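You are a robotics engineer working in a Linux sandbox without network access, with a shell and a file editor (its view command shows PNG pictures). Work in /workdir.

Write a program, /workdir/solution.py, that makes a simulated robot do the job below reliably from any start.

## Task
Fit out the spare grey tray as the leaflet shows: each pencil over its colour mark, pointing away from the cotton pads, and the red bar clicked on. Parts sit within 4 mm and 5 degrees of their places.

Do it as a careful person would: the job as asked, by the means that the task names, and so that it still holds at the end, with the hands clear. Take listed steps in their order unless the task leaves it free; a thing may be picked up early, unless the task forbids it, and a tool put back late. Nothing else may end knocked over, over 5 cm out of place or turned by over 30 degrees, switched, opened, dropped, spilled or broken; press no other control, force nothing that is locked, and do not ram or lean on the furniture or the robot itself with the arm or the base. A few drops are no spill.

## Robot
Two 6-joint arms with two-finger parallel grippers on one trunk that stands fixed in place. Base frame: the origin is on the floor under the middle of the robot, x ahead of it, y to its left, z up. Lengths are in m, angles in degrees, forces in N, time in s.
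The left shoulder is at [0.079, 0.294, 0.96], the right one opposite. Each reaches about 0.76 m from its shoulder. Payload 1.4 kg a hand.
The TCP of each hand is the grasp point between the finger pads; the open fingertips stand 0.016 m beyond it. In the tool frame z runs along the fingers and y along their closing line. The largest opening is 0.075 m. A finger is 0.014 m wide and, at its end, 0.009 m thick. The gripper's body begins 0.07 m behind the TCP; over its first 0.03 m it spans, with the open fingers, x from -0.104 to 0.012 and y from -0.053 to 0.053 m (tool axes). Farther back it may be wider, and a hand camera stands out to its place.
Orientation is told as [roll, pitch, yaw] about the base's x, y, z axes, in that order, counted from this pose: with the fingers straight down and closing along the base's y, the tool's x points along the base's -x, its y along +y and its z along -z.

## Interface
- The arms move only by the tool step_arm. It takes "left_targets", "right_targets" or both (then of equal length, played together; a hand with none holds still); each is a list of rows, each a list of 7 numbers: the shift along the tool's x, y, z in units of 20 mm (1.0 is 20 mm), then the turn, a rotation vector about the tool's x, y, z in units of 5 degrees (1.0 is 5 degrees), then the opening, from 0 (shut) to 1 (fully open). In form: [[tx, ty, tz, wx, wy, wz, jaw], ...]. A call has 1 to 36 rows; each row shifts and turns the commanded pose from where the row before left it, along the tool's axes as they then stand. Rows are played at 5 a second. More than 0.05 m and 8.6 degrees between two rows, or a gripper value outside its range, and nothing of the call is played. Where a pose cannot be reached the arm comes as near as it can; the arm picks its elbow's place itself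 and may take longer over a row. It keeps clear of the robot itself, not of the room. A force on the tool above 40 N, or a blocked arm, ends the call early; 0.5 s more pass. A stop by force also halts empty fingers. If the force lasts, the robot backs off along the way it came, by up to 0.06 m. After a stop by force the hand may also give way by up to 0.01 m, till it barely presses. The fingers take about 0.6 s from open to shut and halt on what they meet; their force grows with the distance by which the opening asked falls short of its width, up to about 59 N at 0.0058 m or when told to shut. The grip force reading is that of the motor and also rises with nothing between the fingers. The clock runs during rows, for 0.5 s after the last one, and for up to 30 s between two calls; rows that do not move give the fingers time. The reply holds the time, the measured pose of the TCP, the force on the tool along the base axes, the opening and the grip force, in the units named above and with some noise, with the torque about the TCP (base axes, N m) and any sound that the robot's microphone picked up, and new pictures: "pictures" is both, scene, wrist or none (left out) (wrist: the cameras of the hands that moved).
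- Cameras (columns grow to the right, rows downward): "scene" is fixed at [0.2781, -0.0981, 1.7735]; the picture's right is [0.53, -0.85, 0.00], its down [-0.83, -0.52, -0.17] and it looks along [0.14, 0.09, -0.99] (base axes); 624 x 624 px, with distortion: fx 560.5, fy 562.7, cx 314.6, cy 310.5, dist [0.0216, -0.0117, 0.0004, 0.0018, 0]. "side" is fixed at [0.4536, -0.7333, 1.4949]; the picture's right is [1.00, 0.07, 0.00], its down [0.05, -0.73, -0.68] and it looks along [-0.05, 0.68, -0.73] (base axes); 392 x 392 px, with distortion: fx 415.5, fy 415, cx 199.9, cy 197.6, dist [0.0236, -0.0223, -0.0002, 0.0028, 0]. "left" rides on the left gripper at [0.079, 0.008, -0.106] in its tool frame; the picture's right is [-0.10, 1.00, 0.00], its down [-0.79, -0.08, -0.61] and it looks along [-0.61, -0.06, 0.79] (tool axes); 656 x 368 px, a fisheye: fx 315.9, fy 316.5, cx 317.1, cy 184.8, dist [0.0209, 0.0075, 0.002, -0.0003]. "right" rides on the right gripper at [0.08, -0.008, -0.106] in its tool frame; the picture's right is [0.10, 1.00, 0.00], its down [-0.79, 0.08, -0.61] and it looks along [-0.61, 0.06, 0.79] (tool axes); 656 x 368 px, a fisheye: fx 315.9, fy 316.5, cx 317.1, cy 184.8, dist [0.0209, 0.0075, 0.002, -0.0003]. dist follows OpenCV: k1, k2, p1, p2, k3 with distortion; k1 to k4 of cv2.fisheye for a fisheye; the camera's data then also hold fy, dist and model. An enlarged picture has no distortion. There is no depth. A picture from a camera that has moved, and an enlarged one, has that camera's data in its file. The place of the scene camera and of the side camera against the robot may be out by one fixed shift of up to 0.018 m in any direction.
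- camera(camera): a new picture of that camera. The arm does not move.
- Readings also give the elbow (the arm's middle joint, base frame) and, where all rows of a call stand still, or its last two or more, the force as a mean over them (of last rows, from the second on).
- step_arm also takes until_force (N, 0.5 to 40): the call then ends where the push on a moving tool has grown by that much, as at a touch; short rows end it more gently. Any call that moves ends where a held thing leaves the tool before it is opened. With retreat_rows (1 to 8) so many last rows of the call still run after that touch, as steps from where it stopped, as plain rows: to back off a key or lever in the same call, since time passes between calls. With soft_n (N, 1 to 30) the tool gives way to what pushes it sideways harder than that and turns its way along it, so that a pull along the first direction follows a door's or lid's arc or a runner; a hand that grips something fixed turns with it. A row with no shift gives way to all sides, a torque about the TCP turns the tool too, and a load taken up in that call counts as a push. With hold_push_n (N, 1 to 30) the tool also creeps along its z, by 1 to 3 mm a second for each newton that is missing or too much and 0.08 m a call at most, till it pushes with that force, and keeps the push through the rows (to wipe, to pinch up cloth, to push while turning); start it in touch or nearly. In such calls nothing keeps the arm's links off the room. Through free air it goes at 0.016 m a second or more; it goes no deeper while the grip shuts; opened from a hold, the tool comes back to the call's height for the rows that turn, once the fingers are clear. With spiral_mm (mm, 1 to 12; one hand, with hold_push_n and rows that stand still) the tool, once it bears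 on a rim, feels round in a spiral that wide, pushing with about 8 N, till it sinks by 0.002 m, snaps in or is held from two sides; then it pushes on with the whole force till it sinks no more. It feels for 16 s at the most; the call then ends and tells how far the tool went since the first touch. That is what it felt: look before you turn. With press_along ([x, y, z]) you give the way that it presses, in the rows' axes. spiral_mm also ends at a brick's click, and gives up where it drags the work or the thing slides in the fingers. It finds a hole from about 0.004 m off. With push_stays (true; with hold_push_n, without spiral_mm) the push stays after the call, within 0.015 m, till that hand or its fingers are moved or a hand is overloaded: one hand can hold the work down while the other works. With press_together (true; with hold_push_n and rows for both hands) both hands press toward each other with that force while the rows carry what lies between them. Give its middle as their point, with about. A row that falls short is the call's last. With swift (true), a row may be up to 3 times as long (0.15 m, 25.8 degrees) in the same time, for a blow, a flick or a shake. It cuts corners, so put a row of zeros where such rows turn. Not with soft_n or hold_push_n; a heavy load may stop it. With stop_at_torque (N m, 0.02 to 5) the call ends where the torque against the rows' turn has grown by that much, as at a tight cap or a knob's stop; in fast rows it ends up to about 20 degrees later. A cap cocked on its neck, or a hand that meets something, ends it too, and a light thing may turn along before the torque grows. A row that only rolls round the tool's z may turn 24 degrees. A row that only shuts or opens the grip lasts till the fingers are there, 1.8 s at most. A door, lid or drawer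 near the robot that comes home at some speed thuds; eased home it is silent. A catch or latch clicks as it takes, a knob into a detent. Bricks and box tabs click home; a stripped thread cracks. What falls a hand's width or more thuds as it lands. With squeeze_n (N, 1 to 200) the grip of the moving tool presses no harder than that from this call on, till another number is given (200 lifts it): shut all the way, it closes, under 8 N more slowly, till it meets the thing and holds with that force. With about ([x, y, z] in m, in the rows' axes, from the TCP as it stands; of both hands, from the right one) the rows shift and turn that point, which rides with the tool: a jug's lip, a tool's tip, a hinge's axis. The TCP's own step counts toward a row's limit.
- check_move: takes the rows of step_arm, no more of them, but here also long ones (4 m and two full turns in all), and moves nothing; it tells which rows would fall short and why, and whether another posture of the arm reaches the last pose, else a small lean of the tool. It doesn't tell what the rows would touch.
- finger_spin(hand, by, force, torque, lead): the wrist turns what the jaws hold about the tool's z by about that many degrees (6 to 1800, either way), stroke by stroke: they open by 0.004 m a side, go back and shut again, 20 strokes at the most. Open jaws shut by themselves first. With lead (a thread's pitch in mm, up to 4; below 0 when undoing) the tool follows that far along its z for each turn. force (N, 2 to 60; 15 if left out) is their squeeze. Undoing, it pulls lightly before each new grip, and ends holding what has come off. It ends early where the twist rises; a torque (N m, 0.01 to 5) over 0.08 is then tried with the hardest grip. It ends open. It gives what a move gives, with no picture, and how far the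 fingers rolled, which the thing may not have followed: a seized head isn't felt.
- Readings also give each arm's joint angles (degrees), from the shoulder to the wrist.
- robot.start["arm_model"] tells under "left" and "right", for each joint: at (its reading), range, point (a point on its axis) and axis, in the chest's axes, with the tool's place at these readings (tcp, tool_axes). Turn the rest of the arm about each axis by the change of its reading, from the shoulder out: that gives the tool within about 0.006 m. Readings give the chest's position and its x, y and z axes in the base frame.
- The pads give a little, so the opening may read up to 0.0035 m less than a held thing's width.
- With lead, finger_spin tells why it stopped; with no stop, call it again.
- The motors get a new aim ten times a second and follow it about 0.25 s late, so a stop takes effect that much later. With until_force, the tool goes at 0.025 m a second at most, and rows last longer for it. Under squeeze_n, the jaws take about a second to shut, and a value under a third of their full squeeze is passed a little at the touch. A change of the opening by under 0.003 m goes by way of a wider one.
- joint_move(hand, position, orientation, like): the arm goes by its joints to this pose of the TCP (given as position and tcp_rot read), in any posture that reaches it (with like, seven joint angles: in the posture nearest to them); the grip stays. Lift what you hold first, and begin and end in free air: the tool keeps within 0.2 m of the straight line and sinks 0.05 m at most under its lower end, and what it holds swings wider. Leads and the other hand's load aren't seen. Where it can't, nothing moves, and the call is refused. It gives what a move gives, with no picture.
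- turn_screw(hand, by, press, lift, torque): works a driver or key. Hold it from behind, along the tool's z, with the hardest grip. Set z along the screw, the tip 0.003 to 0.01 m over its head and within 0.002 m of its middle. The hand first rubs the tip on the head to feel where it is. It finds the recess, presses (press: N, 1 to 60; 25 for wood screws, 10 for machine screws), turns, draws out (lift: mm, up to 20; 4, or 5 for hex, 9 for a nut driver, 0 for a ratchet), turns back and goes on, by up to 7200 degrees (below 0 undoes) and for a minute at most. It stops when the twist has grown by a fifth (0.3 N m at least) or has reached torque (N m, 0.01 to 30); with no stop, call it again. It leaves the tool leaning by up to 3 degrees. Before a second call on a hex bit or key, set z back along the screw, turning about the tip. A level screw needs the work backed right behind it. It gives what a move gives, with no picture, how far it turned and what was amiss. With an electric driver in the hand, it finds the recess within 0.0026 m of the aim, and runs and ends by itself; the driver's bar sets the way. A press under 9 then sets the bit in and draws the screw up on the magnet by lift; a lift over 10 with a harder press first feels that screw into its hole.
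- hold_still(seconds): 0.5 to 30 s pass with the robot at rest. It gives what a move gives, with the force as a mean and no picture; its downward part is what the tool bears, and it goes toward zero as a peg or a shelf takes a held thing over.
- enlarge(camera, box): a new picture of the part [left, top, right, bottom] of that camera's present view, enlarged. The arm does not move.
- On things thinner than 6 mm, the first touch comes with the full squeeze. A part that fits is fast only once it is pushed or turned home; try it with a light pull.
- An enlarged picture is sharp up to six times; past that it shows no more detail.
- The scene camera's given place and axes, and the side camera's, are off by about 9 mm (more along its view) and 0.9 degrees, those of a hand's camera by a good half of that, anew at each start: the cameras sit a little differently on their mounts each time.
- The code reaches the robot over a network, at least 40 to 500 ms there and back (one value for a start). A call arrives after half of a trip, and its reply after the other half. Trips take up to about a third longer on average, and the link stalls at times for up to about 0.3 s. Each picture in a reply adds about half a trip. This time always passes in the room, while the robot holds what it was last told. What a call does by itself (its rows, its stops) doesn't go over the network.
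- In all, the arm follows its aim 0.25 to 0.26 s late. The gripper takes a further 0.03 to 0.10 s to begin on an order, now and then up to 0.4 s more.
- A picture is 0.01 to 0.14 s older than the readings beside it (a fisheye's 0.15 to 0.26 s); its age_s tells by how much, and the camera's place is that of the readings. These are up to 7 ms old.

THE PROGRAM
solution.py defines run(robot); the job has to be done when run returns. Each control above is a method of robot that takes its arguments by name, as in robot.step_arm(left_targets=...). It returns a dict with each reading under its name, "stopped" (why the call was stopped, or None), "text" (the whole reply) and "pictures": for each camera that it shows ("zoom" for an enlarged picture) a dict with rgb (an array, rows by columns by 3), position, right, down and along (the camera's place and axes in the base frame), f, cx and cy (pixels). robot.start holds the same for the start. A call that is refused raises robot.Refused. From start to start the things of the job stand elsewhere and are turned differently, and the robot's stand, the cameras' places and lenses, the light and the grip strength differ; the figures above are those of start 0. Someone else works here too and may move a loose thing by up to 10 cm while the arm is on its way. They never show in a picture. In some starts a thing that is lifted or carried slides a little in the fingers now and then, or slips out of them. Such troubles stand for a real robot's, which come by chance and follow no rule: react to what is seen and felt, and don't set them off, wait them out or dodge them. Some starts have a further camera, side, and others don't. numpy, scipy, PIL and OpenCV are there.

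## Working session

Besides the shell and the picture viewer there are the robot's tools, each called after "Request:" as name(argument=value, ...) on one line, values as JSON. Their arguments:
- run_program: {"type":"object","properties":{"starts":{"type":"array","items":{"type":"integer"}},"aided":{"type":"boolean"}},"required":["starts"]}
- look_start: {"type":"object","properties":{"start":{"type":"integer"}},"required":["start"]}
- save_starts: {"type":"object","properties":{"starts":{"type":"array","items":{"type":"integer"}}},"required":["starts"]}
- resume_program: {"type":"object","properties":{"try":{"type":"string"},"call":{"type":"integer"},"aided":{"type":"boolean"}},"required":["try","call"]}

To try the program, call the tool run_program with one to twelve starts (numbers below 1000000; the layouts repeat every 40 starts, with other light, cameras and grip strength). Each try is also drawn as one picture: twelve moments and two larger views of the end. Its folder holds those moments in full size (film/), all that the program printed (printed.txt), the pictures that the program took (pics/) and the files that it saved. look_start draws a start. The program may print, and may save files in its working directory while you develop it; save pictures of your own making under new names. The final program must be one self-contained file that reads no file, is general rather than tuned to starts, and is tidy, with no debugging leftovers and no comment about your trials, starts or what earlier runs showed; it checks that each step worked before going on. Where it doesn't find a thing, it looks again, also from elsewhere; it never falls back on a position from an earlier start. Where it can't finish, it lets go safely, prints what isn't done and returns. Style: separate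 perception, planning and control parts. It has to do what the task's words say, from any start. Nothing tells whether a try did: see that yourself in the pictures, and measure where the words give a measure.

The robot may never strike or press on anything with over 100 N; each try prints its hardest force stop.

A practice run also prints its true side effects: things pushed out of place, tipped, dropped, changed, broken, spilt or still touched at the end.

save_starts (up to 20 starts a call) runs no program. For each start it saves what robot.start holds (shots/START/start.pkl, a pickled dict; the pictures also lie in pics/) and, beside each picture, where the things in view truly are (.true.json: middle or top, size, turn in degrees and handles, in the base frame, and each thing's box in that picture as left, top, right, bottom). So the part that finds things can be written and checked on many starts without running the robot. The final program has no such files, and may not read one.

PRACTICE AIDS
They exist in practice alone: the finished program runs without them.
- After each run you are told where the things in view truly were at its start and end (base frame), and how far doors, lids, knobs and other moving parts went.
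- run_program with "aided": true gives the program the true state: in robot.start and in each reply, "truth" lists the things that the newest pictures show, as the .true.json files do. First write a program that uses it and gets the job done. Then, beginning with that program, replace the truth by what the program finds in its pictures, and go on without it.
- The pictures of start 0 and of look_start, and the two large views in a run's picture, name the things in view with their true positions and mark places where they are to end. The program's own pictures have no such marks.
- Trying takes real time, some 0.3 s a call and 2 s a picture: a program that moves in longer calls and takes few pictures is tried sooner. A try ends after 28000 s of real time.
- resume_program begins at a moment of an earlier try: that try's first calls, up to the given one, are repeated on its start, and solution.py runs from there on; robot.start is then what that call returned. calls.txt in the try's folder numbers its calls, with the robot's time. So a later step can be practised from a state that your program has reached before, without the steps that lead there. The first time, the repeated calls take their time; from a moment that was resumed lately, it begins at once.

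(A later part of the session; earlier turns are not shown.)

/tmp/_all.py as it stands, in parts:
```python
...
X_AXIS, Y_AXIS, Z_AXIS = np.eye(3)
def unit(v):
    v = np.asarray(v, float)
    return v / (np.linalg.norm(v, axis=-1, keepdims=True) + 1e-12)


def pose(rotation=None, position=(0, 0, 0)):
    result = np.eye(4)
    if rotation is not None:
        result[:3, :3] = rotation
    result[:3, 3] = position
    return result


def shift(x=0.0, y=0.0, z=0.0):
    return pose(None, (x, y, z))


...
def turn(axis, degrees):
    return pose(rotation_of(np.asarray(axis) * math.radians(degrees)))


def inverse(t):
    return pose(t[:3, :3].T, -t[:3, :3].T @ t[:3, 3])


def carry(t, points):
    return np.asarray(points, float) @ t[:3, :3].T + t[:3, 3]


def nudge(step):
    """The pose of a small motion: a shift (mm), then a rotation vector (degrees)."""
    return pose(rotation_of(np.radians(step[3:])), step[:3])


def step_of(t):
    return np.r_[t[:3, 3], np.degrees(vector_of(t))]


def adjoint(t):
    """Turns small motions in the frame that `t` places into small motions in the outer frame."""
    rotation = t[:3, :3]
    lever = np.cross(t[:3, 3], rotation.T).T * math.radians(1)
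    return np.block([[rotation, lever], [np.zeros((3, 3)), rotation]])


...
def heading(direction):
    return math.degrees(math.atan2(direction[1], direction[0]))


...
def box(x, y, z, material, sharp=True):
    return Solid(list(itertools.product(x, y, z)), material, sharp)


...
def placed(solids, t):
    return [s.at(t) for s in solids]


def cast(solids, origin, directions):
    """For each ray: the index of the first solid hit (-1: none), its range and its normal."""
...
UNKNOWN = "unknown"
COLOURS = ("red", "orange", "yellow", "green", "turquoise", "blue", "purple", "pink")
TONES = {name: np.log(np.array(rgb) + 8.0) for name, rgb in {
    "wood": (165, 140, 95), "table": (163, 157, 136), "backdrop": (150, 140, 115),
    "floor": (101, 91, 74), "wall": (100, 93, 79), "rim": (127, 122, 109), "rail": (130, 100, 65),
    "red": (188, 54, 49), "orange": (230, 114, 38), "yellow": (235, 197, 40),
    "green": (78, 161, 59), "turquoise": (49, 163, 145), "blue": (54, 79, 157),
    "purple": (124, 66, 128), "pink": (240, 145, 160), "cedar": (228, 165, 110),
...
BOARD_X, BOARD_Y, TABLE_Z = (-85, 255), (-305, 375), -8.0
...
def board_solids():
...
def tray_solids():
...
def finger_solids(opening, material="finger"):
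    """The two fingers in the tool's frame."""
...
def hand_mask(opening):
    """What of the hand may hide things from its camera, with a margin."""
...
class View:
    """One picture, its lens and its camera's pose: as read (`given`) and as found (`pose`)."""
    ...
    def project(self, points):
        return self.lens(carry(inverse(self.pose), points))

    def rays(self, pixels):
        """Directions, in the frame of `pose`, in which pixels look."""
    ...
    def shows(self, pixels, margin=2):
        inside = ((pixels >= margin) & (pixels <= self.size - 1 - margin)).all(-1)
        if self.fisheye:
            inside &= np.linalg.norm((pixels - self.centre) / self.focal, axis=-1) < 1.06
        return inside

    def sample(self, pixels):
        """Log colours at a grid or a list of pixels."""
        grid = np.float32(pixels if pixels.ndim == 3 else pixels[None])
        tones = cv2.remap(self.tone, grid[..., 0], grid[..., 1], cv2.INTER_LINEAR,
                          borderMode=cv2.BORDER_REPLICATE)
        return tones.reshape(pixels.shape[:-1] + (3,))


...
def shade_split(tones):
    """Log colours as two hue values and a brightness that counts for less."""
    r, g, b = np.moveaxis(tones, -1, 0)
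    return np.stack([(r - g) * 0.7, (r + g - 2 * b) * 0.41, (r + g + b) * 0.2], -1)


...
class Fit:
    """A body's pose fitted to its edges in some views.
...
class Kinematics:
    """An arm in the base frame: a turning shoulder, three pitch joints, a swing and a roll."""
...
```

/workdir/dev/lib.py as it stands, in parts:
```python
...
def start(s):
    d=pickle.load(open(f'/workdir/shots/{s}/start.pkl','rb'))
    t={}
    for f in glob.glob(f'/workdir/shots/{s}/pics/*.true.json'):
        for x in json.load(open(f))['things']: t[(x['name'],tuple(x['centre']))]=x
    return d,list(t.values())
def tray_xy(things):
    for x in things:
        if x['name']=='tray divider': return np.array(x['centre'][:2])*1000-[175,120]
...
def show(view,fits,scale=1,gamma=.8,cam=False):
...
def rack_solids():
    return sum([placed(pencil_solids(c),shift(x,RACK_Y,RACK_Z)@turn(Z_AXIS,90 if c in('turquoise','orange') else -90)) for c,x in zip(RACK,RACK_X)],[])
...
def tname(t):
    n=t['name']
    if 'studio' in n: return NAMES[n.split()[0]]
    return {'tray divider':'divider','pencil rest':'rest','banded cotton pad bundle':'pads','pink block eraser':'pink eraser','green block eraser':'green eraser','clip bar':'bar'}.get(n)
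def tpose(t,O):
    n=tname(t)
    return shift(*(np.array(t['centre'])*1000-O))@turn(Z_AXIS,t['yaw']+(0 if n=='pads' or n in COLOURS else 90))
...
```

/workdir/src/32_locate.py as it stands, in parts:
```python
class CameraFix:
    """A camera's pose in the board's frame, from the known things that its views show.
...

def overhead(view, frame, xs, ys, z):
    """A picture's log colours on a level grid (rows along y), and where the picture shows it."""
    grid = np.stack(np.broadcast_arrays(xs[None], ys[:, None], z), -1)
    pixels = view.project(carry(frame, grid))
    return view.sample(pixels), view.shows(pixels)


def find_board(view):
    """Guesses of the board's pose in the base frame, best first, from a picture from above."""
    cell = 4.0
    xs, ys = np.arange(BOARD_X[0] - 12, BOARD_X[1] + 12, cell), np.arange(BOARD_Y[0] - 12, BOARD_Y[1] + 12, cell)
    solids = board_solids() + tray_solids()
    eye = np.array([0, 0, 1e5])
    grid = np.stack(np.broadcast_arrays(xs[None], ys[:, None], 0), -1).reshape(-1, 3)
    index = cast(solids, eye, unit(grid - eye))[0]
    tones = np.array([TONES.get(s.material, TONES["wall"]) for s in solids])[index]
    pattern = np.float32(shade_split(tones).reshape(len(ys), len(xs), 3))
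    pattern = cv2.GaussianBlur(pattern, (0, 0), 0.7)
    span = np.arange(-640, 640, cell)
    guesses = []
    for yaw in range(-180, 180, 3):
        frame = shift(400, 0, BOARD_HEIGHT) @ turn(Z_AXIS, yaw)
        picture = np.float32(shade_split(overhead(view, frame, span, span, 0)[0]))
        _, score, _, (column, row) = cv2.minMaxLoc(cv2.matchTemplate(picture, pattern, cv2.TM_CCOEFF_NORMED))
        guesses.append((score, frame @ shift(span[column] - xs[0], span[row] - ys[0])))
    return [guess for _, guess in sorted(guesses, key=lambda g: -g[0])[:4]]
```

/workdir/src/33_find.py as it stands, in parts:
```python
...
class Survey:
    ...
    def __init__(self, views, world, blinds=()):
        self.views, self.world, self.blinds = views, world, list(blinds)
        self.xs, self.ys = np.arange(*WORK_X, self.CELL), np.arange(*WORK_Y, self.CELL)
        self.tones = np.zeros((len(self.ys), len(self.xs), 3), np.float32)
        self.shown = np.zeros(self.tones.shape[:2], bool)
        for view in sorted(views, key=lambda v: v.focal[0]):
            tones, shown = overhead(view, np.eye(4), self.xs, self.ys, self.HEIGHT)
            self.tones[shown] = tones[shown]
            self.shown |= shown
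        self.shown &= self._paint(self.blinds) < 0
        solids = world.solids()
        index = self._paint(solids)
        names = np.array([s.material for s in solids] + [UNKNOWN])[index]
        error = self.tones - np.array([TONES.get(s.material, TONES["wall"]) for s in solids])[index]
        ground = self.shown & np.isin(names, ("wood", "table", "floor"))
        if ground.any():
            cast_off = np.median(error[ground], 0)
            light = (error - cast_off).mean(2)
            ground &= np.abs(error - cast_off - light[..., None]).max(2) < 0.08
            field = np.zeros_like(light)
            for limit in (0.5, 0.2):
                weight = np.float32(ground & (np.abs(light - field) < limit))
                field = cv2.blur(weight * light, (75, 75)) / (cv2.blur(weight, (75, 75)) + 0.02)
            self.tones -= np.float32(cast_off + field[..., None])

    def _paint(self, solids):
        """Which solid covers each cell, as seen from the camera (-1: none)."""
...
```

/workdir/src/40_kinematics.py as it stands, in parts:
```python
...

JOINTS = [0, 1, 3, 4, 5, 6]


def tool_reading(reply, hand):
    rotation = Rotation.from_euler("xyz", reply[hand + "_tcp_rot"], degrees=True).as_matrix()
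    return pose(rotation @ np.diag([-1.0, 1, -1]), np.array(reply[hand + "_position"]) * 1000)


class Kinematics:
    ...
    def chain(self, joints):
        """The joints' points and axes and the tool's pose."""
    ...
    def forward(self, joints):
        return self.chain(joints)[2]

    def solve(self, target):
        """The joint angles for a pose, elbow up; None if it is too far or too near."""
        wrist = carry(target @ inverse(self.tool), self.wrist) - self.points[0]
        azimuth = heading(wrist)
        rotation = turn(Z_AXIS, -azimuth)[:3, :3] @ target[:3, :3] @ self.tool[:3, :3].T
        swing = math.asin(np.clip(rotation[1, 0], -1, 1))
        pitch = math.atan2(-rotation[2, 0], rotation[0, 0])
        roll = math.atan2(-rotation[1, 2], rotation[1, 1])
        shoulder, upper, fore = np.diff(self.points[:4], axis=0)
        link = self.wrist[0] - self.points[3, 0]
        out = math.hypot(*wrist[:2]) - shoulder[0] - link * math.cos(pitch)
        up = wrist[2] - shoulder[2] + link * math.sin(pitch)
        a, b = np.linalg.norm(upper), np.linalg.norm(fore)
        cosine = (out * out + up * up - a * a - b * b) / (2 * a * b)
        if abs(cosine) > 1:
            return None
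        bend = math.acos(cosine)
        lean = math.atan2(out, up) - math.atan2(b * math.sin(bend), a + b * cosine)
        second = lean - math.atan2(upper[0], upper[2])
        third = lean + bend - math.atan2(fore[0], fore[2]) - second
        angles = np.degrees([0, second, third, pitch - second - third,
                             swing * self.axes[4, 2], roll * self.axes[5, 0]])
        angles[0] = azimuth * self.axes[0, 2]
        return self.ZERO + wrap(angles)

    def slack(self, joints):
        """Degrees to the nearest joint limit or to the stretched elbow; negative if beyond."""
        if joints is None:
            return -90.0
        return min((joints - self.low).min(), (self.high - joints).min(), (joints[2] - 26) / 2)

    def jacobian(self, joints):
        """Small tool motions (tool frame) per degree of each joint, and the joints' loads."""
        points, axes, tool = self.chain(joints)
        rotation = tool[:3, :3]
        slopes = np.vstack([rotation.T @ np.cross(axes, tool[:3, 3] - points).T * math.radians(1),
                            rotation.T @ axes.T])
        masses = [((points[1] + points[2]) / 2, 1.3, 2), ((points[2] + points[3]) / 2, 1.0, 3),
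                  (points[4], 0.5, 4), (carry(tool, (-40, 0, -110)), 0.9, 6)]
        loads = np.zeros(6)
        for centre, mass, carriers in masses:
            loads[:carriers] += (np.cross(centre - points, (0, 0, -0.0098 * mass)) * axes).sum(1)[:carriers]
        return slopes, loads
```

```bash
cd /workdir && cat dev/lib.py dev/xb.py dev/build.py dev/t14.py dev/t15.py dev/t17.py dev/tl.py
```

```text
import glob,pickle,json,os,sys
from PIL import Image
_src=''.join(open(f).read()+'\n\n' for f in sorted(glob.glob('/workdir/src/*.py')))
open('/tmp/_all.py','w').write(_src)
exec(compile(_src,'/tmp/_all.py','exec'))
np.set_printoptions(precision=2,suppress=True,linewidth=170)
def save(name,im): Image.fromarray(np.ascontiguousarray(im)).save('/workdir/v/'+name+'.png')
def start(s):
    d=pickle.load(open(f'/workdir/shots/{s}/start.pkl','rb'))
    t={}
    for f in glob.glob(f'/workdir/shots/{s}/pics/*.true.json'):
        for x in json.load(open(f))['things']: t[(x['name'],tuple(x['centre']))]=x
    return d,list(t.values())
def tray_xy(things):
    for x in things:
        if x['name']=='tray divider': return np.array(x['centre'][:2])*1000-[175,120]
def tile(ims,n):
    h=max(i.shape[0] for i in ims);w=max(i.shape[1] for i in ims)
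    ims=[np.pad(i,((0,h-i.shape[0]),(0,w-i.shape[1]),(0,0))) for i in ims]
    while len(ims)%n: ims.append(np.zeros_like(ims[0]))
    return np.vstack([np.hstack(ims[i:i+n]) for i in range(0,len(ims),n)])
def planeview(v,o,eu,ev,ur,vr,s,grid=10,gain=1.0):
    """rectify on plane o+u*eu+v*ev; u to the right, v upward"""
    us=np.arange(ur[0],ur[1],1/s); vs=np.arange(vr[1],vr[0],-1/s)
    P=np.array(o,float)+us[None,:,None]*np.array(eu)+vs[:,None,None]*np.array(ev)
    px=v.project(P).astype(np.float32)
    im=cv2.remap(v.rgb,px[...,0],px[...,1],cv2.INTER_CUBIC)
    im=np.clip(im*gain,0,255).astype(np.uint8)
    if grid:
        for u in np.arange(np.ceil(ur[0]/grid)*grid,ur[1],grid):
            c=int(round((u-ur[0])*s)); im[::6,min(c,im.shape[1]-1)]=(0,255,255); cv2.putText(im,'%g'%u,(c+1,10),0,.35,(255,255,255),1)
        for w in np.arange(np.ceil(vr[0]/grid)*grid,vr[1],grid):
            r=int(round((vr[1]-w)*s)); im[min(r,im.shape[0]-1),::6]=(0,255,255); cv2.putText(im,'%g'%w,(0,r-1),0,.35,(255,255,255),1)
    return im
import time
def show(view,fits,scale=1,gamma=.8,cam=False):
    im=np.clip((view.rgb/255.)**gamma*255,0,255).astype(np.uint8)
    im=cv2.resize(im,None,fx=scale,fy=scale,interpolation=cv2.INTER_CUBIC)
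    for f in fits:
        P=np.eye(4) if hasattr(f,'fit') else f.pose
        f=getattr(f,'fit',f); k=0
        for o in getattr(f,'outlines',[]):
            m=f.matched[k:k+len(o.points)];k+=len(o.points)
            if o.view is view:
                for p,ok in zip(view.project(carry(P,o.points)),m):
                    q=((p+.5)*scale-.5)*16
                    cv2.circle(im,(int(q[0]),int(q[1])),16,(0,255,0) if ok else (255,0,255),-1,cv2.LINE_AA,4)
    return im
RACK=['yellow','purple','turquoise','red','pink','green','orange','blue']
def rack_solids():
    return sum([placed(pencil_solids(c),shift(x,RACK_Y,RACK_Z)@turn(Z_AXIS,90 if c in('turquoise','orange') else -90)) for c,x in zip(RACK,RACK_X)],[])
NAMES={'carmine':'red','tangerine':'orange','lemon':'yellow','leaf':'green','turquoise':'turquoise','cobalt':'blue','plum':'purple','blush':'pink'}
def tname(t):
    n=t['name']
    if 'studio' in n: return NAMES[n.split()[0]]
    return {'tray divider':'divider','pencil rest':'rest','banded cotton pad bundle':'pads','pink block eraser':'pink eraser','green block eraser':'green eraser','clip bar':'bar'}.get(n)
def tpose(t,O):
    n=tname(t)
    return shift(*(np.array(t['centre'])*1000-O))@turn(Z_AXIS,t['yaw']+(0 if n=='pads' or n in COLOURS else 90))
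def tsolids(n):
    if n in COLOURS: return pencil_solids(n)
    return {'divider':lambda:block((132.6,3,26),n),'rest':rest_solids,'bar':bar_solids,'pads':pads_solids}.get(n,lambda:block((56,24,15),n))()
def scene_set(run):
    st,log=pickle.load(open(f'/workdir/runs/{run}/log.pkl','rb'))
    r=[x[-1] for x in log if x[0] in('scene','full')][0]
    Z=[x[-1]['pictures']['zoom'] for x in log if x[0]=='sz' or x[1]=='scene' and x[0]!='full']
    return r['pictures']['scene'],Z,r['truth']
RUNS=['009_start7','009_start2','009_start10','009_start17','008_start3','008_start8','005_start5','005_start14']
import pickle,time
np.set_printoptions(precision=2,suppress=True,linewidth=170)
def pr(*a): print(*a,file=open('out.txt','a'))
def rpy(*r): return Rotation.from_euler('xyz',r,degrees=True).as_matrix()@np.diag([-1.,1,-1])
class XA:
    def __init__(s,robot,h):
        s.r=robot;s.h=h;s.k=Kinematics(robot.start,h);s.last=robot.start;s.cmd=tool_reading(s.last,h);s.jaw=1.
    def play(s,poses,pictures='none',**k):
        rows=[]
        for p in poses:
            d=step_of(inverse(s.cmd)@p); s.cmd=p
            rows.append([float(v) for v in np.r_[d[:3]/20,d[3:]/5,s.jaw]])
        while rows:
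            s.last=s.r.step_arm(**{s.h+'_targets':rows[:36]},pictures=pictures if len(rows)<=36 else 'none',**k); rows=rows[36:]
        return s.last
    def go(s,p,step=25,hold=0,**k):
        d,a=gap(s.cmd,p); n=int(max(1,math.ceil(d/step),math.ceil(a/7)))
        return s.play([blend(s.cmd,p,(i+1)/n) for i in range(n)]+[p]*hold,**k)
    def jm(s,p):
        r=Rotation.from_matrix(p[:3,:3]@np.diag([-1.,1,-1])).as_euler('xyz',degrees=True)
        s.last=s.r.joint_move(hand=s.h,position=[float(v) for v in p[:3,3]/1000],orientation=[float(v) for v in r]); s.cmd=p
        return s.last
    @property
    def T(s): return tool_reading(s.last,s.h)
    @property
    def q(s): return s.k.solve(s.T)
    def err(s): return s.q-s.k.solve(s.cmd)
    def jplay(s,qs,**k): return s.play([s.k.forward(q) for q in qs],**k)
import glob,sys
parts=[open(f).read().rstrip('\n') for f in sorted(glob.glob('/workdir/src/*.py'))]
parts+=[open('/workdir/dev/'+n+'.py').read().rstrip('\n') for n in sys.argv[1:]]
s='\n\n\n'.join(parts)+'\n'
compile(s,'solution.py','exec')
open('/workdir/solution.py','w').write(s); print(len(s.splitlines()),'lines')
exec(open('/workdir/dev/lib.py').read())
s=int(sys.argv[1])
S=board_solids()+tray_solids()+rack_solids()
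st,log=pickle.load(open(f'runs/008_start{s}/log.pkl','rb'))
O=np.r_[tray_xy(st['truth']),748]
out=[];ims=[]
for h in('left','right'):
    # mount
    vs=[];
    for tag,hh,P,r in log:
        if hh==h and len(vs)<6:
            v=View(r['pictures'][h]); v.pose=inverse(tool_reading(r,h))@v.given; vs.append(v)
    back=[box((-3000,3000),(-3000,3000),(300,310),'backdrop',False),box((-310,-300),(-3000,3000),(-3000,3000),'backdrop',False),box((-104,14),(-80,80),(-110,-54),UNKNOWN,False)]
    fs=[Fit([v],finger_solids(75),np.eye(4),np.diag([4,4,4,1,1,1]),back,35) for v in vs]
    for f in fs: print(step_of(f.pose),'%.2f'%f.share)
    f=Fit(vs,finger_solids(75),max(fs,key=lambda f:f.share).pose,np.diag([4,4,4,1,1,1]),back,6); print('mount',step_of(f.pose),f.share)
    mount=inverse(f.pose)@vs[0].pose
    riders=placed(hand_mask(75),inverse(mount))
    corr=np.eye(4); E=[]
    for tag,hh,P,r in log:
        if hh!=h: continue
        v=View(r['pictures'][h]); g=shift(*-O)@v.given; best=None; t=time.time()
        for k in range(25):
            rng=np.random.default_rng(k)
            f=CameraFix([v],S,g@corr@nudge(rng.normal(size=6)*[4,4,4,2,2,2]*(k>0)),np.diag([8,8,8,3,3,3])**2,riders,25)
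            if best is None or f.count>best.count: best=f
            if f.share>.6: break
        f=CameraFix([v],S,best.pose,np.diag([8,8,8,3,3,3])**2,riders,6)
        e=step_of(inverse(g)@f.pose)
        print(h,tag,k,'%.2f'%f.share,f.count,e,np.sqrt(np.diag(np.linalg.inv(f.information+1e-4*np.eye(6)))),'%.1f'%(time.time()-t))
        if f.share>.5:
            E.append(e); corr=nudge(np.mean(E,0))
            out.append(dict(h=h,tag=tag,P=P,given=g,cam=f.pose,info=f.information,mount=mount,O=O,reply={k:x for k,x in r.items() if k!='pictures'}))
pickle.dump(({k:x for k,x in st.items() if k!='pictures'},out),open(f'/tmp/fix{s}.pkl','wb'))
exec(open('/workdir/dev/lib.py').read())
for s in (3,8):
  st,out=pickle.load(open(f'/tmp/fix{s}.pkl','rb'))
  for h in('left','right'):
    K=Kinematics(st,h); D=[o for o in out if o['h']==h and np.sqrt(np.diag(np.linalg.inv(o['info']+1e-4*np.eye(6))))[:3].max()<1.6]
    prev=None
    for o in D:
        o['T']=tool_reading(o['reply'],h); o['q']=K.solve(o['T']); o['J'],o['tau']=K.jacobian(o['q'])
        o['e']=step_of(inverse(o['given'])@o['cam']); o['M']=inverse(shift(*-o['O'])@o['T'])@o['given']
        o['A']=adjoint(inverse(o['M'])); o['lag']=K.solve(o['P'])-o['q'] if o['tag']=='w' else o['P']*.4
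    B=[o for o in D if o['tag']=='b']; m=np.mean([o['e'] for o in B],0)
    print(s,h,len(D),'loads',B[0]['tau'])
    for o in B: print(o['P'],np.linalg.solve(o['A']@o['J'],o['e']-m))
    def design(o,use):
        H=[];S=[];AJ=o['A']@o['J']
        H.append(np.eye(6));S+=[5,5,5,.6,.6,.6]
        if 'base' in use: H.append(adjoint(inverse(o['given']))@adjoint(shift(*(K.points[0]-o['O']))));S+=[3,3,3,.5,.5,.5]
        if 'off' in use: H.append(AJ);S+=[1.5]*6
        if 'load' in use: H.append(AJ*o['tau']);S+=[.1,.2,.3,.6,1,1]
        if 'back' in use: H.append(AJ*np.tanh(o['lag']/.1));S+=[.3]*6
        if 'lsign' in use: H.append(AJ*np.tanh(o['tau']/.05));S+=[.3]*6
        if 'gain' in use: H.append(AJ*np.radians(o['q']-K.ZERO));S+=[1]*6
        if 'h1' in use: H+=[AJ*np.sin(np.radians(o['q'])),AJ*np.cos(np.radians(o['q']))];S+=[1]*12
        if 'geo' in use:
            pts,ax,tl=K.chain(o['q'])
            for j in range(1,6):
                qq=o['q'].copy(); qq[j:]=K.ZERO[j:]; F=K.forward(qq)@inverse(K.tool)@shift(*K.points[j])
                H.append(adjoint(inverse(o['given'])@shift(*-o['O'])@F)); S+=[1,1,1,.3,.3,.3]
        return np.hstack(H),np.array(S,float)
    for use in ('off','off load','off load back','off load back base','off load back base lsign','off load back base gain','off load back base h1','off load back base geo'):
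        Hs=[design(o,use)[0]*design(o,use)[1] for o in D]; S=design(D[0],use)[1]
        Ws=[np.linalg.inv(np.linalg.inv(o['info']+1e-4*np.eye(6))+np.diag([.2,.2,.2,.05,.05,.05])**2) for o in D]
        N=sum(H.T@W@H for H,W in zip(Hs,Ws))+np.eye(len(S)); b=sum(H.T@W@o['e'] for H,W,o in zip(Hs,Ws,D))
        x=np.linalg.solve(N,b)
        R=np.array([np.linalg.inv(o['A'])@(o['e']-H@np.linalg.solve(N-H.T@W@H,b-H.T@W@o['e'])) for H,W,o in zip(Hs,Ws,D)])
        print('%-28s'%use,np.sqrt((R**2).mean(0)))
        if use=='off load back base': print((x*S).reshape(-1,6))
exec(open('/workdir/dev/lib.py').read())
ims=[]
for run in (sys.argv[1:] or RUNS):
    pic,Z,T=scene_set(run); v=View(pic); O=np.r_[tray_xy(T),748]; W=World()
    G=find_board(v)
    f=CameraFix([v],W.solids(),inverse(G[0])@v.given,np.diag([15,15,15,1.2,1.2,1.2])**2,reach=10)
    vs=[View(z) for z in Z]; f=CameraFix(vs,W.solids(),f.pose,np.diag([5,5,5,.5,.5,.5])**2,reach=5); v.pose=f.pose
    S=Survey(vs+[v],W,placed([box((-200,160),(-430,430),(900,919),UNKNOWN,False)],inverse(G[0]))); t=time.time(); fits=[]
    for p in W.parts[::-1]:
        s=S.find(p)
        if s is None: print(run,p.name,'NOT FOUND',[(step_of(l)[[0,1,5]],(lambda s:(round(s.share,2),round(s.mean_gain,2)))(S.examine(p,S.along(p,l)))) for l in S.lines(p,3)]); continue
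        p.pose=s.pose; fits.append(s.fit)
        tt=min([t for t in T if tname(t)==p.material],key=lambda t:np.linalg.norm(tpose(t,O)[:3,3]-s.pose[:3,3])); P=tpose(tt,O)
        e=s.pose[:3,3]-P[:3,3]; dy=wrap(heading(s.pose[:3,0])-heading(P[:3,0]),360 if p.kind=='pencil' else 180); tl=np.degrees(np.arccos(p.upright(s.pose)[2,2]))
        if np.abs(e).max()>2 or abs(dy)>1.5 or abs(tl-tt['tilt'])>3 or s.share<.7 or s.mean_gain<.3 and p.name!='divider': print(run,'%-20s'%p.name,e,'%.1f tilt %.0f/%.0f share %.2f gain %.2f'%(dy,tl,tt['tilt'],s.share,s.mean_gain))
    print(run,'%.1fs'%(time.time()-t))
import sys,numpy as np
from PIL import Image
n=int(sys.argv[1]); ims=[np.array(Image.open(f).convert('RGB')) for f in sys.argv[2:]]
h=max(i.shape[0] for i in ims);w=max(i.shape[1] for i in ims)
ims=[np.pad(i,((0,h-i.shape[0]),(0,w-i.shape[1]),(0,0))) for i in ims]
while len(ims)%n: ims.append(np.zeros_like(ims[0]))
Image.fromarray(np.vstack([np.hstack(ims[i:i+n]) for i in range(0,len(ims),n)])).save('/workdir/v/a.png')
```

View /workdir/start0/pics/000_scene.png

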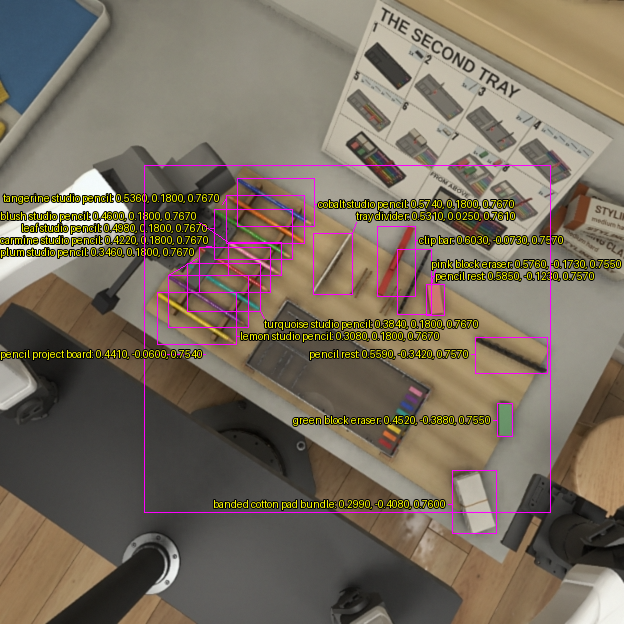

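```bash
cd /workdir && cat > dev/t20.py <<'EOF'
exec(open('/workdir/dev/lib.py').read())
for s in range(20):
    d,T=start(s)
    O=tray_xy(T)
    if O is None: print(s,'no divider'); continue
    print(s,O,' | '.join('%s %d,%d,%d y%d t%d'%(tname(t)[:5],*(np.array(t['centre'])*1000-[0,0,748]),heading(tpose(t,[0,0,0])[:3,0]),t['tilt']) for t in sorted(T,key=lambda t:str(tname(t))) if tname(t) and tname(t) not in COLOURS+('divider',)))
d,T=start(0)
for t in T[:4]: print(t)
for h in('left','right'):
    K=Kinematics(d,h); print(K.low,K.high,K.points,K.axes,K.tool)
EOF
python dev/t20.py; ls runs/008_start3; ls runs/008_start3/pics | head
```

```text
0 [356. -95.] bar 603,-73,9 y-174 t2 | green 452,-388,7 y29 t0 | pads 299,-408,12 y48 t8 | pink  576,-173,7 y38 t0 | rest 559,-342,9 y-84 t0 | rest 585,-123,9 y5 t0
1 [406. -45.] bar 657,-197,9 y135 t3 | green 496,-394,-1 y98 t0 | pads 393,-393,4 y160 t0 | pink  482,-319,7 y19 t0 | rest 582,42,9 y-171 t0 | rest 605,-27,9 y166 t0
2 [256. -95.] bar 425,-131,11 y172 t0 | green 290,-290,7 y-43 t0 | pads 438,-375,12 y9 t0 | pink  275,-448,-1 y-72 t0 | rest 530,-14,-5 y-103 t90 | rest 496,-258,9 y153 t0
3 [306.  55.] bar 557,-20,9 y-9 t2 | green 440,-304,-1 y110 t0 | pads 476,-129,12 y-127 t0 | pink  317,-268,4 y140 t10 | rest 582,109,7 y-26 t6 | rest 481,45,9 y0 t0
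4 [306.  55.] bar 569,-42,8 y99 t3 | green 462,-239,7 y130 t0 | pads 353,-261,10 y-7 t13 | pink  550,100,7 y-82 t0 | rest 459,-106,9 y-165 t0 | rest 601,167,1 y-79 t0
5 [356. -95.] bar 591,-210,9 y31 t2 | green 451,-408,5 y-8 t22 | pads 301,-355,12 y51 t0 | pink  465,-316,7 y-68 t0 | rest 663,92,-5 y133 t90 | rest 537,-136,9 y-175 t0
6 [306. -95.] bar 210,-403,8 y80 t3 | green 387,-306,7 y131 t0 | pads 504,-232,12 y-12 t0 | pink  474,-373,7 y103 t0 | rest 586,179,6 y-124 t7 | rest 459,-155,9 y0 t0
7 [ 256. -145.] bar 442,-285,10 y177 t1 | green 358,-506,-1 y9 t0 | pads 198,-424,12 y73 t0 | pink  451,-342,7 y-81 t0 | rest 495,-174,9 y-168 t0 | rest 355,-375,9 y48 t0
8 [256.   5.] bar 416,-280,9 y69 t2 | green 446,-115,7 y68 t0 | pads 195,-308,11 y-91 t8 | pink  268,-347,-1 y16 t0 | rest 546,46,1 y-71 t0 | rest 492,-168,9 y98 t0
9 [356.   5.] bar 497,-258,10 y80 t1 | green 266,-244,6 y-38 t14 | pads 372,-209,12 y168 t0 | pink  513,-159,7 y180 t0 | rest 648,185,1 y105 t0 | rest 550,75,9 y-179 t0
10 [406. -45.] bar 694,-38,3 y-79 t0 | green 417,-416,-1 y174 t0 | pads 346,-288,12 y-145 t0 | pink  501,-389,-1 y-160 t0 | rest 574,-168,9 y165 t0 | rest 587,-263,9 y59 t0
11 [406.  55.] bar 616,-104,11 y-90 t0 | green 565,-135,7 y113 t0 | pads 353,-246,12 y107 t0 | pink  496,-242,7 y-88 t0 | rest 696,136,1 y86 t0 | rest 559,146,9 y9 t0
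12 [356. -45.] bar 483,-265,11 y92 t0 | green 544,-132,7 y-105 t0 | pads 559,-247,12 y-105 t0 | pink  623,-114,5 y-65 t14 | rest 627,-20,7 y3 t6 | rest 479,-84,9 y102 t0
13 [306. -95.] bar 567,-230,8 y-172 t4 | green 524,-169,7 y-50 t0 | pads 461,-339,12 y153 t0 | pink  426,-237,7 y147 t0 | rest 599,-16,1 y84 t0 | rest 194,-58,1 y-87 t0
14 [256. -45.] bar 541,-153,-1 y89 t90 | green 305,-306,7 y6 t0 | pads 299,-389,9 y-37 t5 | pink  288,-242,7 y76 t0 | rest 450,33,9 y170 t0 | rest 406,-152,9 y73 t0
15 [406. -95.] bar 592,-305,10 y2 t1 | green 612,-200,7 y-69 t0 | pads 358,-310,12 y-139 t0 | pink  522,-450,-1 y86 t0 | rest 686,-69,7 y-165 t5 | rest 519,-116,9 y-112 t0
16 [406.   5.] bar 529,11,11 y-68 t0 | green 434,-313,5 y138 t12 | pads 346,-322,10 y70 t6 | pink  354,-210,7 y-78 t0 | rest 605,-194,9 y-49 t0 | rest 683,247,1 y81 t0
17 [306. -95.] bar 569,-187,3 y-90 t0 | green 491,-241,7 y-81 t0 | pads 285,-438,9 y-113 t5 | pink  366,-416,5 y118 t10 | rest 442,-181,9 y-91 t0 | rest 391,-319,9 y174 t0
18 [356. -45.] bar 556,-258,11 y-134 t0 | green 543,-123,7 y-14 t0 | pads 311,-245,12 y-169 t0 | pink  539,-404,-1 y-80 t0 | rest 624,13,8 y33 t7 | rest 567,-75,9 y-175 t0
19 [306. -95.] bar 474,-67,11 y176 t0 | green 478,-167,7 y135 t0 | pads 505,-437,4 y171 t0 | pink  267,-445,-1 y80 t0 | rest 506,-304,9 y-112 t0 | rest 481,-105,9 y0 t0
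{'name': 'tray divider', 'centre': [0.531, 0.025, 0.761], 'size': [0.003, 0.133, 0.026], 'yaw': -90.0, 'tilt': 0, 'foot_top_z': [0.748, 0.774], 'box': [182, 173, 206, 223]}
{'name': 'pencil rest', 'centre': [0.559, -0.342, 0.757], 'size': [0.006, 0.133, 0.018], 'yaw': -174.0, 'tilt': 0, 'foot_top_z': [0.748, 0.766], 'box': [26, 227, 70, 253]}
{'name': 'pencil rest', 'centre': [0.585, -0.123, 0.757], 'size': [0.006, 0.133, 0.018], 'yaw': -85.0, 'tilt': 0, 'foot_top_z': [0.748, 0.766], 'box': [111, 212, 161, 273]}
{'name': 'carmine studio pencil', 'centre': [0.422, 0.18, 0.767], 'size': [0.175, 0.007, 0.007], 'yaw': -90.0, 'tilt': 0, 'foot_top_z': [0.763, 0.771], 'box': [225, 121, 380, 146]}
[-148.  -88.    2.  -88.    2. -118.] [173. 118. 175.  88. 178. 118.] [[  60.    299.9   918.9 ]
 [  80.02  299.9   959.8 ]
 [  79.96  299.9  1223.82]
 [ 325.    299.9  1283.81]
 [ 399.07  299.9  1323.27]
 [ 434.3   299.9  1283.81]] [[ 0.  0. -1.]
 [-0.  1.  0.]
 [-0.  1. -0.]
 [-0.  1. -0.]
 [ 0.  0.  1.]
 [-1. -0.  0.]] [[  -0.     -0.      1.    565.3 ]
 [  -0.      1.      0.    299.9 ]
 [  -1.     -0.     -0.   1239.78]
 [   0.      0.      0.      1.  ]]
[-148.  -88.    2.  -88.    2. -118.] [173. 118. 175.  88. 178. 118.] [[  60.   -300.1   918.9 ]
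 [  79.95 -300.1   959.8 ]
 [  80.04 -300.1  1223.77]
 [ 325.   -300.1  1283.83]
 [ 398.91 -300.1  1323.28]
 [ 434.2  -300.1  1283.83]] [[ 0.  0.  1.]
 [-0.  1.  0.]
 [-0.  1. -0.]
 [-0.  1. -0.]
 [ 0.  0. -1.]
 [ 1.  0. -0.]] [[   0.      0.      1.    565.23]
 [  -0.      1.      0.   -300.1 ]
 [  -1.      0.     -0.   1239.79]
 [   0.      0.      0.      1.  ]]
calls.txt
film
film.png
log.pkl
out.txt
pics
printed.txt
solution.py
000_left.json
000_left.png
000_right.json
000_right.png
000_scene.json
000_scene.png
000_side.json
000_side.png
003_scene.json
003_scene.png
```

```bash
cd /workdir && python - <<'EOF'
import re
p='src/40_kinematics.py'; s=open(p).read()
s=s.replace('''        """The joint angles for a pose, elbow up; None if it is too far or too near."""''','''        """The joint angles for a pose, elbow up; the elbow is straight if the pose is too far."""''')
s=s.replace('''        cosine = (out * out + up * up - a * a - b * b) / (2 * a * b)
        if abs(cosine) > 1:
            return None
''','''        cosine = np.clip((out * out + up * up - a * a - b * b) / (2 * a * b), -1, 1)
''')
s=s.replace('''        if joints is None:
            return -90.0
''','')
s=s.replace('''JOINTS = [0, 1, 3, 4, 5, 6]
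''','''JOINTS = [0, 1, 3, 4, 5, 6]
DOWN = pose(np.diag([-1.0, 1, -1]))
''')
s=s.replace('''    rotation = Rotation.from_euler("xyz", reply[hand + "_tcp_rot"], degrees=True).as_matrix()
    return pose(rotation @ np.diag([-1.0, 1, -1]), np.array(reply[hand + "_position"]) * 1000)
''','''    rotation = Rotation.from_euler("xyz", reply[hand + "_tcp_rot"], degrees=True).as_matrix()
    return pose(rotation, np.array(reply[hand + "_position"]) * 1000) @ DOWN
''')
s+='''

class HandModel:
    """Where a hand truly is in the board's frame: a Kalman filter over the arm's errors.

    The rows of the state are the error of the arm's stand and of the camera's seat, and for each
    joint its offset, its give under load, its backlash, and a rest that fades as the arm moves.
    `lens` is the camera's given pose on the tool, `mount` its pose as found from the fingers.
    """

    SPREAD = np.array([[25, 25, 15, 1.2, 1.2, 1.5], [5, 5, 5, 0.8, 0.8, 0.8], [1.5] * 6,
                       [0.1, 0.2, 0.3, 0.6, 1.0, 1.0], [0.4] * 6, [0.15] * 6])
    BACKLASH = np.array([0.17, 0.10, 0.07, 0.07, 0.08, 0.06])
    NOISE = np.diag([0.15, 0.15, 0.15, 0.04, 0.04, 0.04]) ** 2

    def __init__(self, kinematics, lens, joints):
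        self.kinematics, self.lens, self.mount = kinematics, lens, lens
        self.joints, self.play = joints, np.zeros(6)
        self.foot = shift(*kinematics.points[0])
        self.begin(np.eye(4))

    def begin(self, board):
        """Starts afresh from the board's pose in the base frame."""
        self.stand = inverse(board) @ self.foot
        self.covariance = np.diag(self.SPREAD.ravel() ** 2)
        self._set(np.zeros((6, 6)))

    def _set(self, state):
        self.state = state
        self.base = self.stand @ nudge(state[0]) @ inverse(self.foot)
        self.seat = self.lens @ nudge(state[1])

    def _bend(self, joints):
        offset, give, _, rest = self.state[2:]
        return offset + give * self.kinematics.loads(joints) + rest

    def camera(self):
        bent = self.joints + self._bend(self.joints) + (1 + self.state[4]) * self.play
        return self.base @ self.kinematics.forward(bent) @ self.seat

    def tool(self):
        return self.camera() @ inverse(self.mount)

    def tool_at(self, joints):
        return self.base @ self.kinematics.forward(joints + self._bend(joints)) @ self.seat @ inverse(self.mount)

    def joints_for(self, tool):
        """The joint readings at which the tool truly has a pose, backlash aside."""
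        bent = self.kinematics.solve(inverse(self.base) @ tool @ self.mount @ inverse(self.seat))
        return bent - self._bend(bent - self._bend(bent))

    def pass_through(self, path):
        """Takes note of the joint readings that the arm went through."""
        travel = 0.0
        for joints in path:
            self.play = np.clip(self.play - (joints - self.joints), -self.BACKLASH, self.BACKLASH)
            travel += np.linalg.norm(joints - self.joints)
            self.joints = joints
        fade = np.ones((6, 6))
        fade[5] = math.exp(-travel / 60 - 0.01)
        self.covariance *= np.outer(fade, fade)
        self.covariance += np.diag(((1 - fade ** 2) * self.SPREAD ** 2).ravel())
        self._set(self.state * fade)

    def _slopes(self):
        per_joint = adjoint(inverse(self.lens)) @ self.kinematics.jacobian(self.joints)
        return np.hstack([adjoint(inverse(self.camera()) @ self.stand), np.eye(6), per_joint,
                          per_joint * self.kinematics.loads(self.joints), per_joint * self.play, per_joint])

    def doubt(self):
        """The covariance of the camera's pose, in its own frame."""
        slopes = self._slopes()
        return slopes @ self.covariance @ slopes.T + self.NOISE

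    def correct(self, camera, information):
        """Takes in the camera's pose as a picture gave it, and the information that the picture added."""
        before = self.doubt()
        after = np.linalg.inv(np.linalg.inv(before) + information)
        for _ in range(2):
            gain = self.covariance @ np.linalg.solve(before, self._slopes()).T
            self._set(self.state + (gain @ step_of(inverse(self.camera()) @ camera)).reshape(6, 6))
        self.covariance = self.covariance - gain @ (before - after) @ gain.T
'''
old=s[s.index('    def jacobian(self, joints):'):s.index('\n\nclass HandModel')]
new='''    def jacobian(self, joints):
        """Small tool motions (tool frame) per degree of each joint."""
        points, axes, tool = self.chain(joints)
        return np.vstack([tool[:3, :3].T @ np.cross(axes, tool[:3, 3] - points).T * math.radians(1),
                          tool[:3, :3].T @ axes.T])

    def loads(self, joints):
        """The torques (N m) of the arm's own weight on its joints."""
        points, axes, tool = self.chain(joints)
        centres = np.array([(points[1] + points[2]) / 2, (points[2] + points[3]) / 2, points[4],
                            carry(tool, (-40, 0, -110))])
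        weights = 0.0098 * np.array([1.3, 1.0, 0.5, 0.9]) * (np.arange(6)[:, None] < [2, 3, 4, 6])
        levers = weights @ centres - weights.sum(1)[:, None] * points
        return levers[:, 0] * axes[:, 1] - levers[:, 1] * axes[:, 0]
'''
s=s.replace(old,new)
open(p,'w').write(s)

p='src/32_locate.py'; s=open(p).read()
s=s[:s.index('def find_board')]+'''def match_board(view, solids, yaws, reach, blinds=()):
    """Poses of a camera, best first, at which its picture lies best on the board's pattern.

    They are sought from the view's present pose, turned by `yaws` and shifted by up to `reach`.
    """
    cell = 4.0
    xs, ys = (np.arange(low - 12, high + 12, cell) for low, high in (BOARD_X, BOARD_Y))
    eye = np.array([0, 0, 1e5])
    grid = np.stack(np.broadcast_arrays(xs[None], ys[:, None], 0), -1).reshape(-1, 3)
    tones = np.array([TONES.get(s.material, TONES["wall"]) for s in solids])[cast(solids, eye, unit(grid - eye))[0]]
    pattern = cv2.GaussianBlur(np.float32(shade_split(tones).reshape(len(ys), len(xs), 3)), (0, 0), 0.7)
    wide_xs, wide_ys = (np.arange(v[0] - reach, v[-1] + reach, cell) for v in (xs, ys))
    hidden = silhouette(view, blinds)
    guesses = []
    for yaw in yaws:
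        tones, shown = overhead(view, turn(Z_AXIS, yaw), wide_xs, wide_ys, 0, hidden)
        picture = np.float32(shade_split(tones))
        picture[~shown] = picture[shown].mean(0) if shown.any() else 0
        scores = cv2.matchTemplate(picture, pattern, cv2.TM_CCOEFF_NORMED)
        _, score, _, (column, row) = cv2.minMaxLoc(scores)
        board = turn(Z_AXIS, yaw) @ shift(wide_xs[column] - xs[0], wide_ys[row] - ys[0])
        guesses.append((score, inverse(board) @ view.pose))
    return [guess for _, guess in sorted(guesses, key=lambda g: -g[0])[:4]]


def fit_mount(views, lens, opening):
    """A hand camera's pose on the tool, from the fingers in its views; None if they do not show."""
    scenery = [box((-3000, 3000), (-3000, 3000), (300, 310), "backdrop", False),
               box((-310, -300), (-3000, 3000), (-3000, 3000), "backdrop", False),
               box((-104, 14), (-80, 80), (-110, -54), UNKNOWN, False)]
    views = [copy.copy(view) for view in views]
    for view in views:
        view.pose = lens
    fingers, spread = finger_solids(opening), np.diag([4, 4, 4, 1, 1, 1])
    rough = max((Fit([view], fingers, np.eye(4), spread, scenery, 35) for view in views), key=lambda f: f.share)
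    fit = Fit(views, fingers, rough.pose, spread, scenery, 6)
    return inverse(fit.pose) @ lens if fit.share > 0.55 else None
'''
old=s[s.index('def overhead'):s.index('def match_board')]
new='''def silhouette(view, solids):
    """The pixels of a view that some solids cover."""
    columns, rows = view.size
    grid = np.stack(np.meshgrid(np.arange(0.0, columns, 4), np.arange(0.0, rows, 4)), -1)
    covered = cast(solids, view.pose[:3, 3], view.rays(grid.reshape(-1, 2)))[0] >= 0
    covered = ndimage.binary_dilation(covered.reshape(grid.shape[:2]))
    return np.kron(covered, np.ones((4, 4), bool))[:rows, :columns]


def overhead(view, frame, xs, ys, z, hidden):
    """A picture's log colours on a level grid (rows along y), and where the picture shows it."""
    grid = np.stack(np.broadcast_arrays(xs[None], ys[:, None], z), -1)
    pixels = view.project(carry(frame, grid))
    shown = view.shows(pixels)
    columns, rows = np.int32(pixels[shown]).T
    shown[shown] = ~hidden[rows, columns]
    return view.sample(pixels), shown


'''
s=s.replace(old,new)
open(p,'w').write(s)
p='src/33_find.py'; s=open(p).read()
s=s.replace("overhead(view, np.eye(4), self.xs, self.ys, self.HEIGHT)","overhead(view, np.eye(4), self.xs, self.ys, self.HEIGHT, silhouette(view, self.blinds))")
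s=s.replace("        self.shown &= self._paint(self.blinds) < 0\n","")
open(p,'w').write(s)
EOF
cat > dev/t21.py <<'EOF'
exec(open('/workdir/dev/lib.py').read())
# offline test of first fix + EKF on logged wrist pictures
s=int(sys.argv[1])
S=board_solids()+tray_solids()+rack_solids()
st,log=pickle.load(open(f'runs/008_start{s}/log.pkl','rb'))
O=np.r_[tray_xy(st['truth']),748]
rng=np.random.default_rng(s)
for h in('left','right'):
    K=Kinematics(st,h); lens=inverse(tool_reading(st,h))@View(st['pictures'][h]).given
    M=HandModel(K,lens,K.solve(tool_reading(st,h))); M.begin(shift(*(O+rng.normal(size=3)*[25,25,12])))
    L=[(tag,P,r) for tag,hh,P,r in log if hh==h]
    t=time.time(); M.mount=fit_mount([View(r['pictures'][h]) for _,_,r in L[:2]],lens,75); print('mount',step_of(inverse(lens)@M.mount),time.time()-t)
    riders=placed(hand_mask(75),inverse(M.mount))
    for i,(tag,P,r) in enumerate(L):
        q=K.solve(tool_reading(r,h)); lag=K.solve(P)-q if tag=='w' else P*.4
        M.pass_through([q-np.sign(lag)*.5,q])
        v=View(r['pictures'][h]); v.pose=g=M.camera(); C=M.doubt(); t=time.time()
        if i==0:
            G=match_board(v,S,range(-9,10,3),100,placed(riders,g)); print('match %.1f'%(time.time()-t))
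            F=[CameraFix([v],S,x,C,riders,25) for x in G]
            for x,f in zip(G,F): print(step_of(inverse(x)@f.pose),f.share,f.count)
            f=max(F,key=lambda f:f.count)
        else:
            f=CameraFix([v],S,g,C,riders,min(30,5+3*np.sqrt(np.trace(C[:3,:3])*4+np.trace(C[3:,3:])*30)))
        A=adjoint(M.mount)
        print(h,tag,'%.2f'%f.share,f.count,'sur %.1f'%f.surprise,A@step_of(inverse(g)@f.pose),np.sqrt(np.diag(A@C@A.T)),'%.1f'%(time.time()-t))
        if f.share>.5: M.correct(f.pose,f.information)
    print(M.state)
EOF
OMP_NUM_THREADS=1 python dev/t21.py 3 > /tmp/o3 2>&1 & OMP_NUM_THREADS=1 python dev/t21.py 8 > /tmp/o8 2>&1; wait; head -50 /tmp/o3; grep -A14 mount /tmp/o8
```

```text
mount [ 3.21 -2.46  0.13 -0.71  0.06 -0.14] 0.1753084659576416
match 0.2
[ 2.01  4.82 -1.1  -0.29 -0.1   0.7 ] 0.8335067637877211 801
[-3.15 12.38  4.75 -0.31  1.73 -1.68] 0.8347193347193347 803
[ 8.52 -2.51 -6.82 -0.26 -1.93  3.07] 0.8355464759959143 818
[-10.9   20.67  11.19  -0.32   3.56  -4.06] 0.8335067637877211 801
left w 0.84 818 sur 1.4 [-52.24 -58.17  -4.6   -0.33  -0.31   0.6 ] [28.65 28.24 21.33  2.59  3.24  2.73] 1.8
Traceback (most recent call last):
  File "/workdir/dev/t21.py", line 24, in <module>
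    f=CameraFix([v],S,g,C,riders,min(30,5+3*np.sqrt(np.trace(C[:3,:3])*4+np.trace(C[3:,3:])*30)))
  File "/tmp/_all.py", line 669, in __init__
    spread = -adjoint(guess) @ np.linalg.cholesky(covariance)
                               ~~~~~~~~~~~~~~~~~~^^^^^^^^^^^^
numpy.linalg.LinAlgError: Matrix is not positive definite
mount [-1.92 -1.07 -5.43 -0.56  0.1  -0.09] 0.20006990432739258
match 0.2
[ 0.83 -3.32 17.77 -2.    2.4   0.05] 0.7770897832817337 753
[-2.99  5.6  24.49 -1.96  4.24 -2.32] 0.7777777777777778 756
[  5.88 -15.17   8.85  -2.03   0.56   2.42] 0.7844374342797056 746
[ 12.67 -23.45   2.64  -2.06  -1.27   4.79] 0.7791537667698658 755
left w 0.78 756 sur 2.3 [ 43.04 -34.87  14.4   -1.71  -2.18  -1.45] [28.68 28.35 21.27  2.89  2.95  2.73] 1.4
Traceback (most recent call last):
  File "/workdir/dev/t21.py", line 24, in <module>
    f=CameraFix([v],S,g,C,riders,min(30,5+3*np.sqrt(np.trace(C[:3,:3])*4+np.trace(C[3:,3:])*30)))
  File "/tmp/_all.py", line 669, in __init__
    spread = -adjoint(guess) @ np.linalg.cholesky(covariance)
                               ~~~~~~~~~~~~~~~~~~^^^^^^^^^^^^
```

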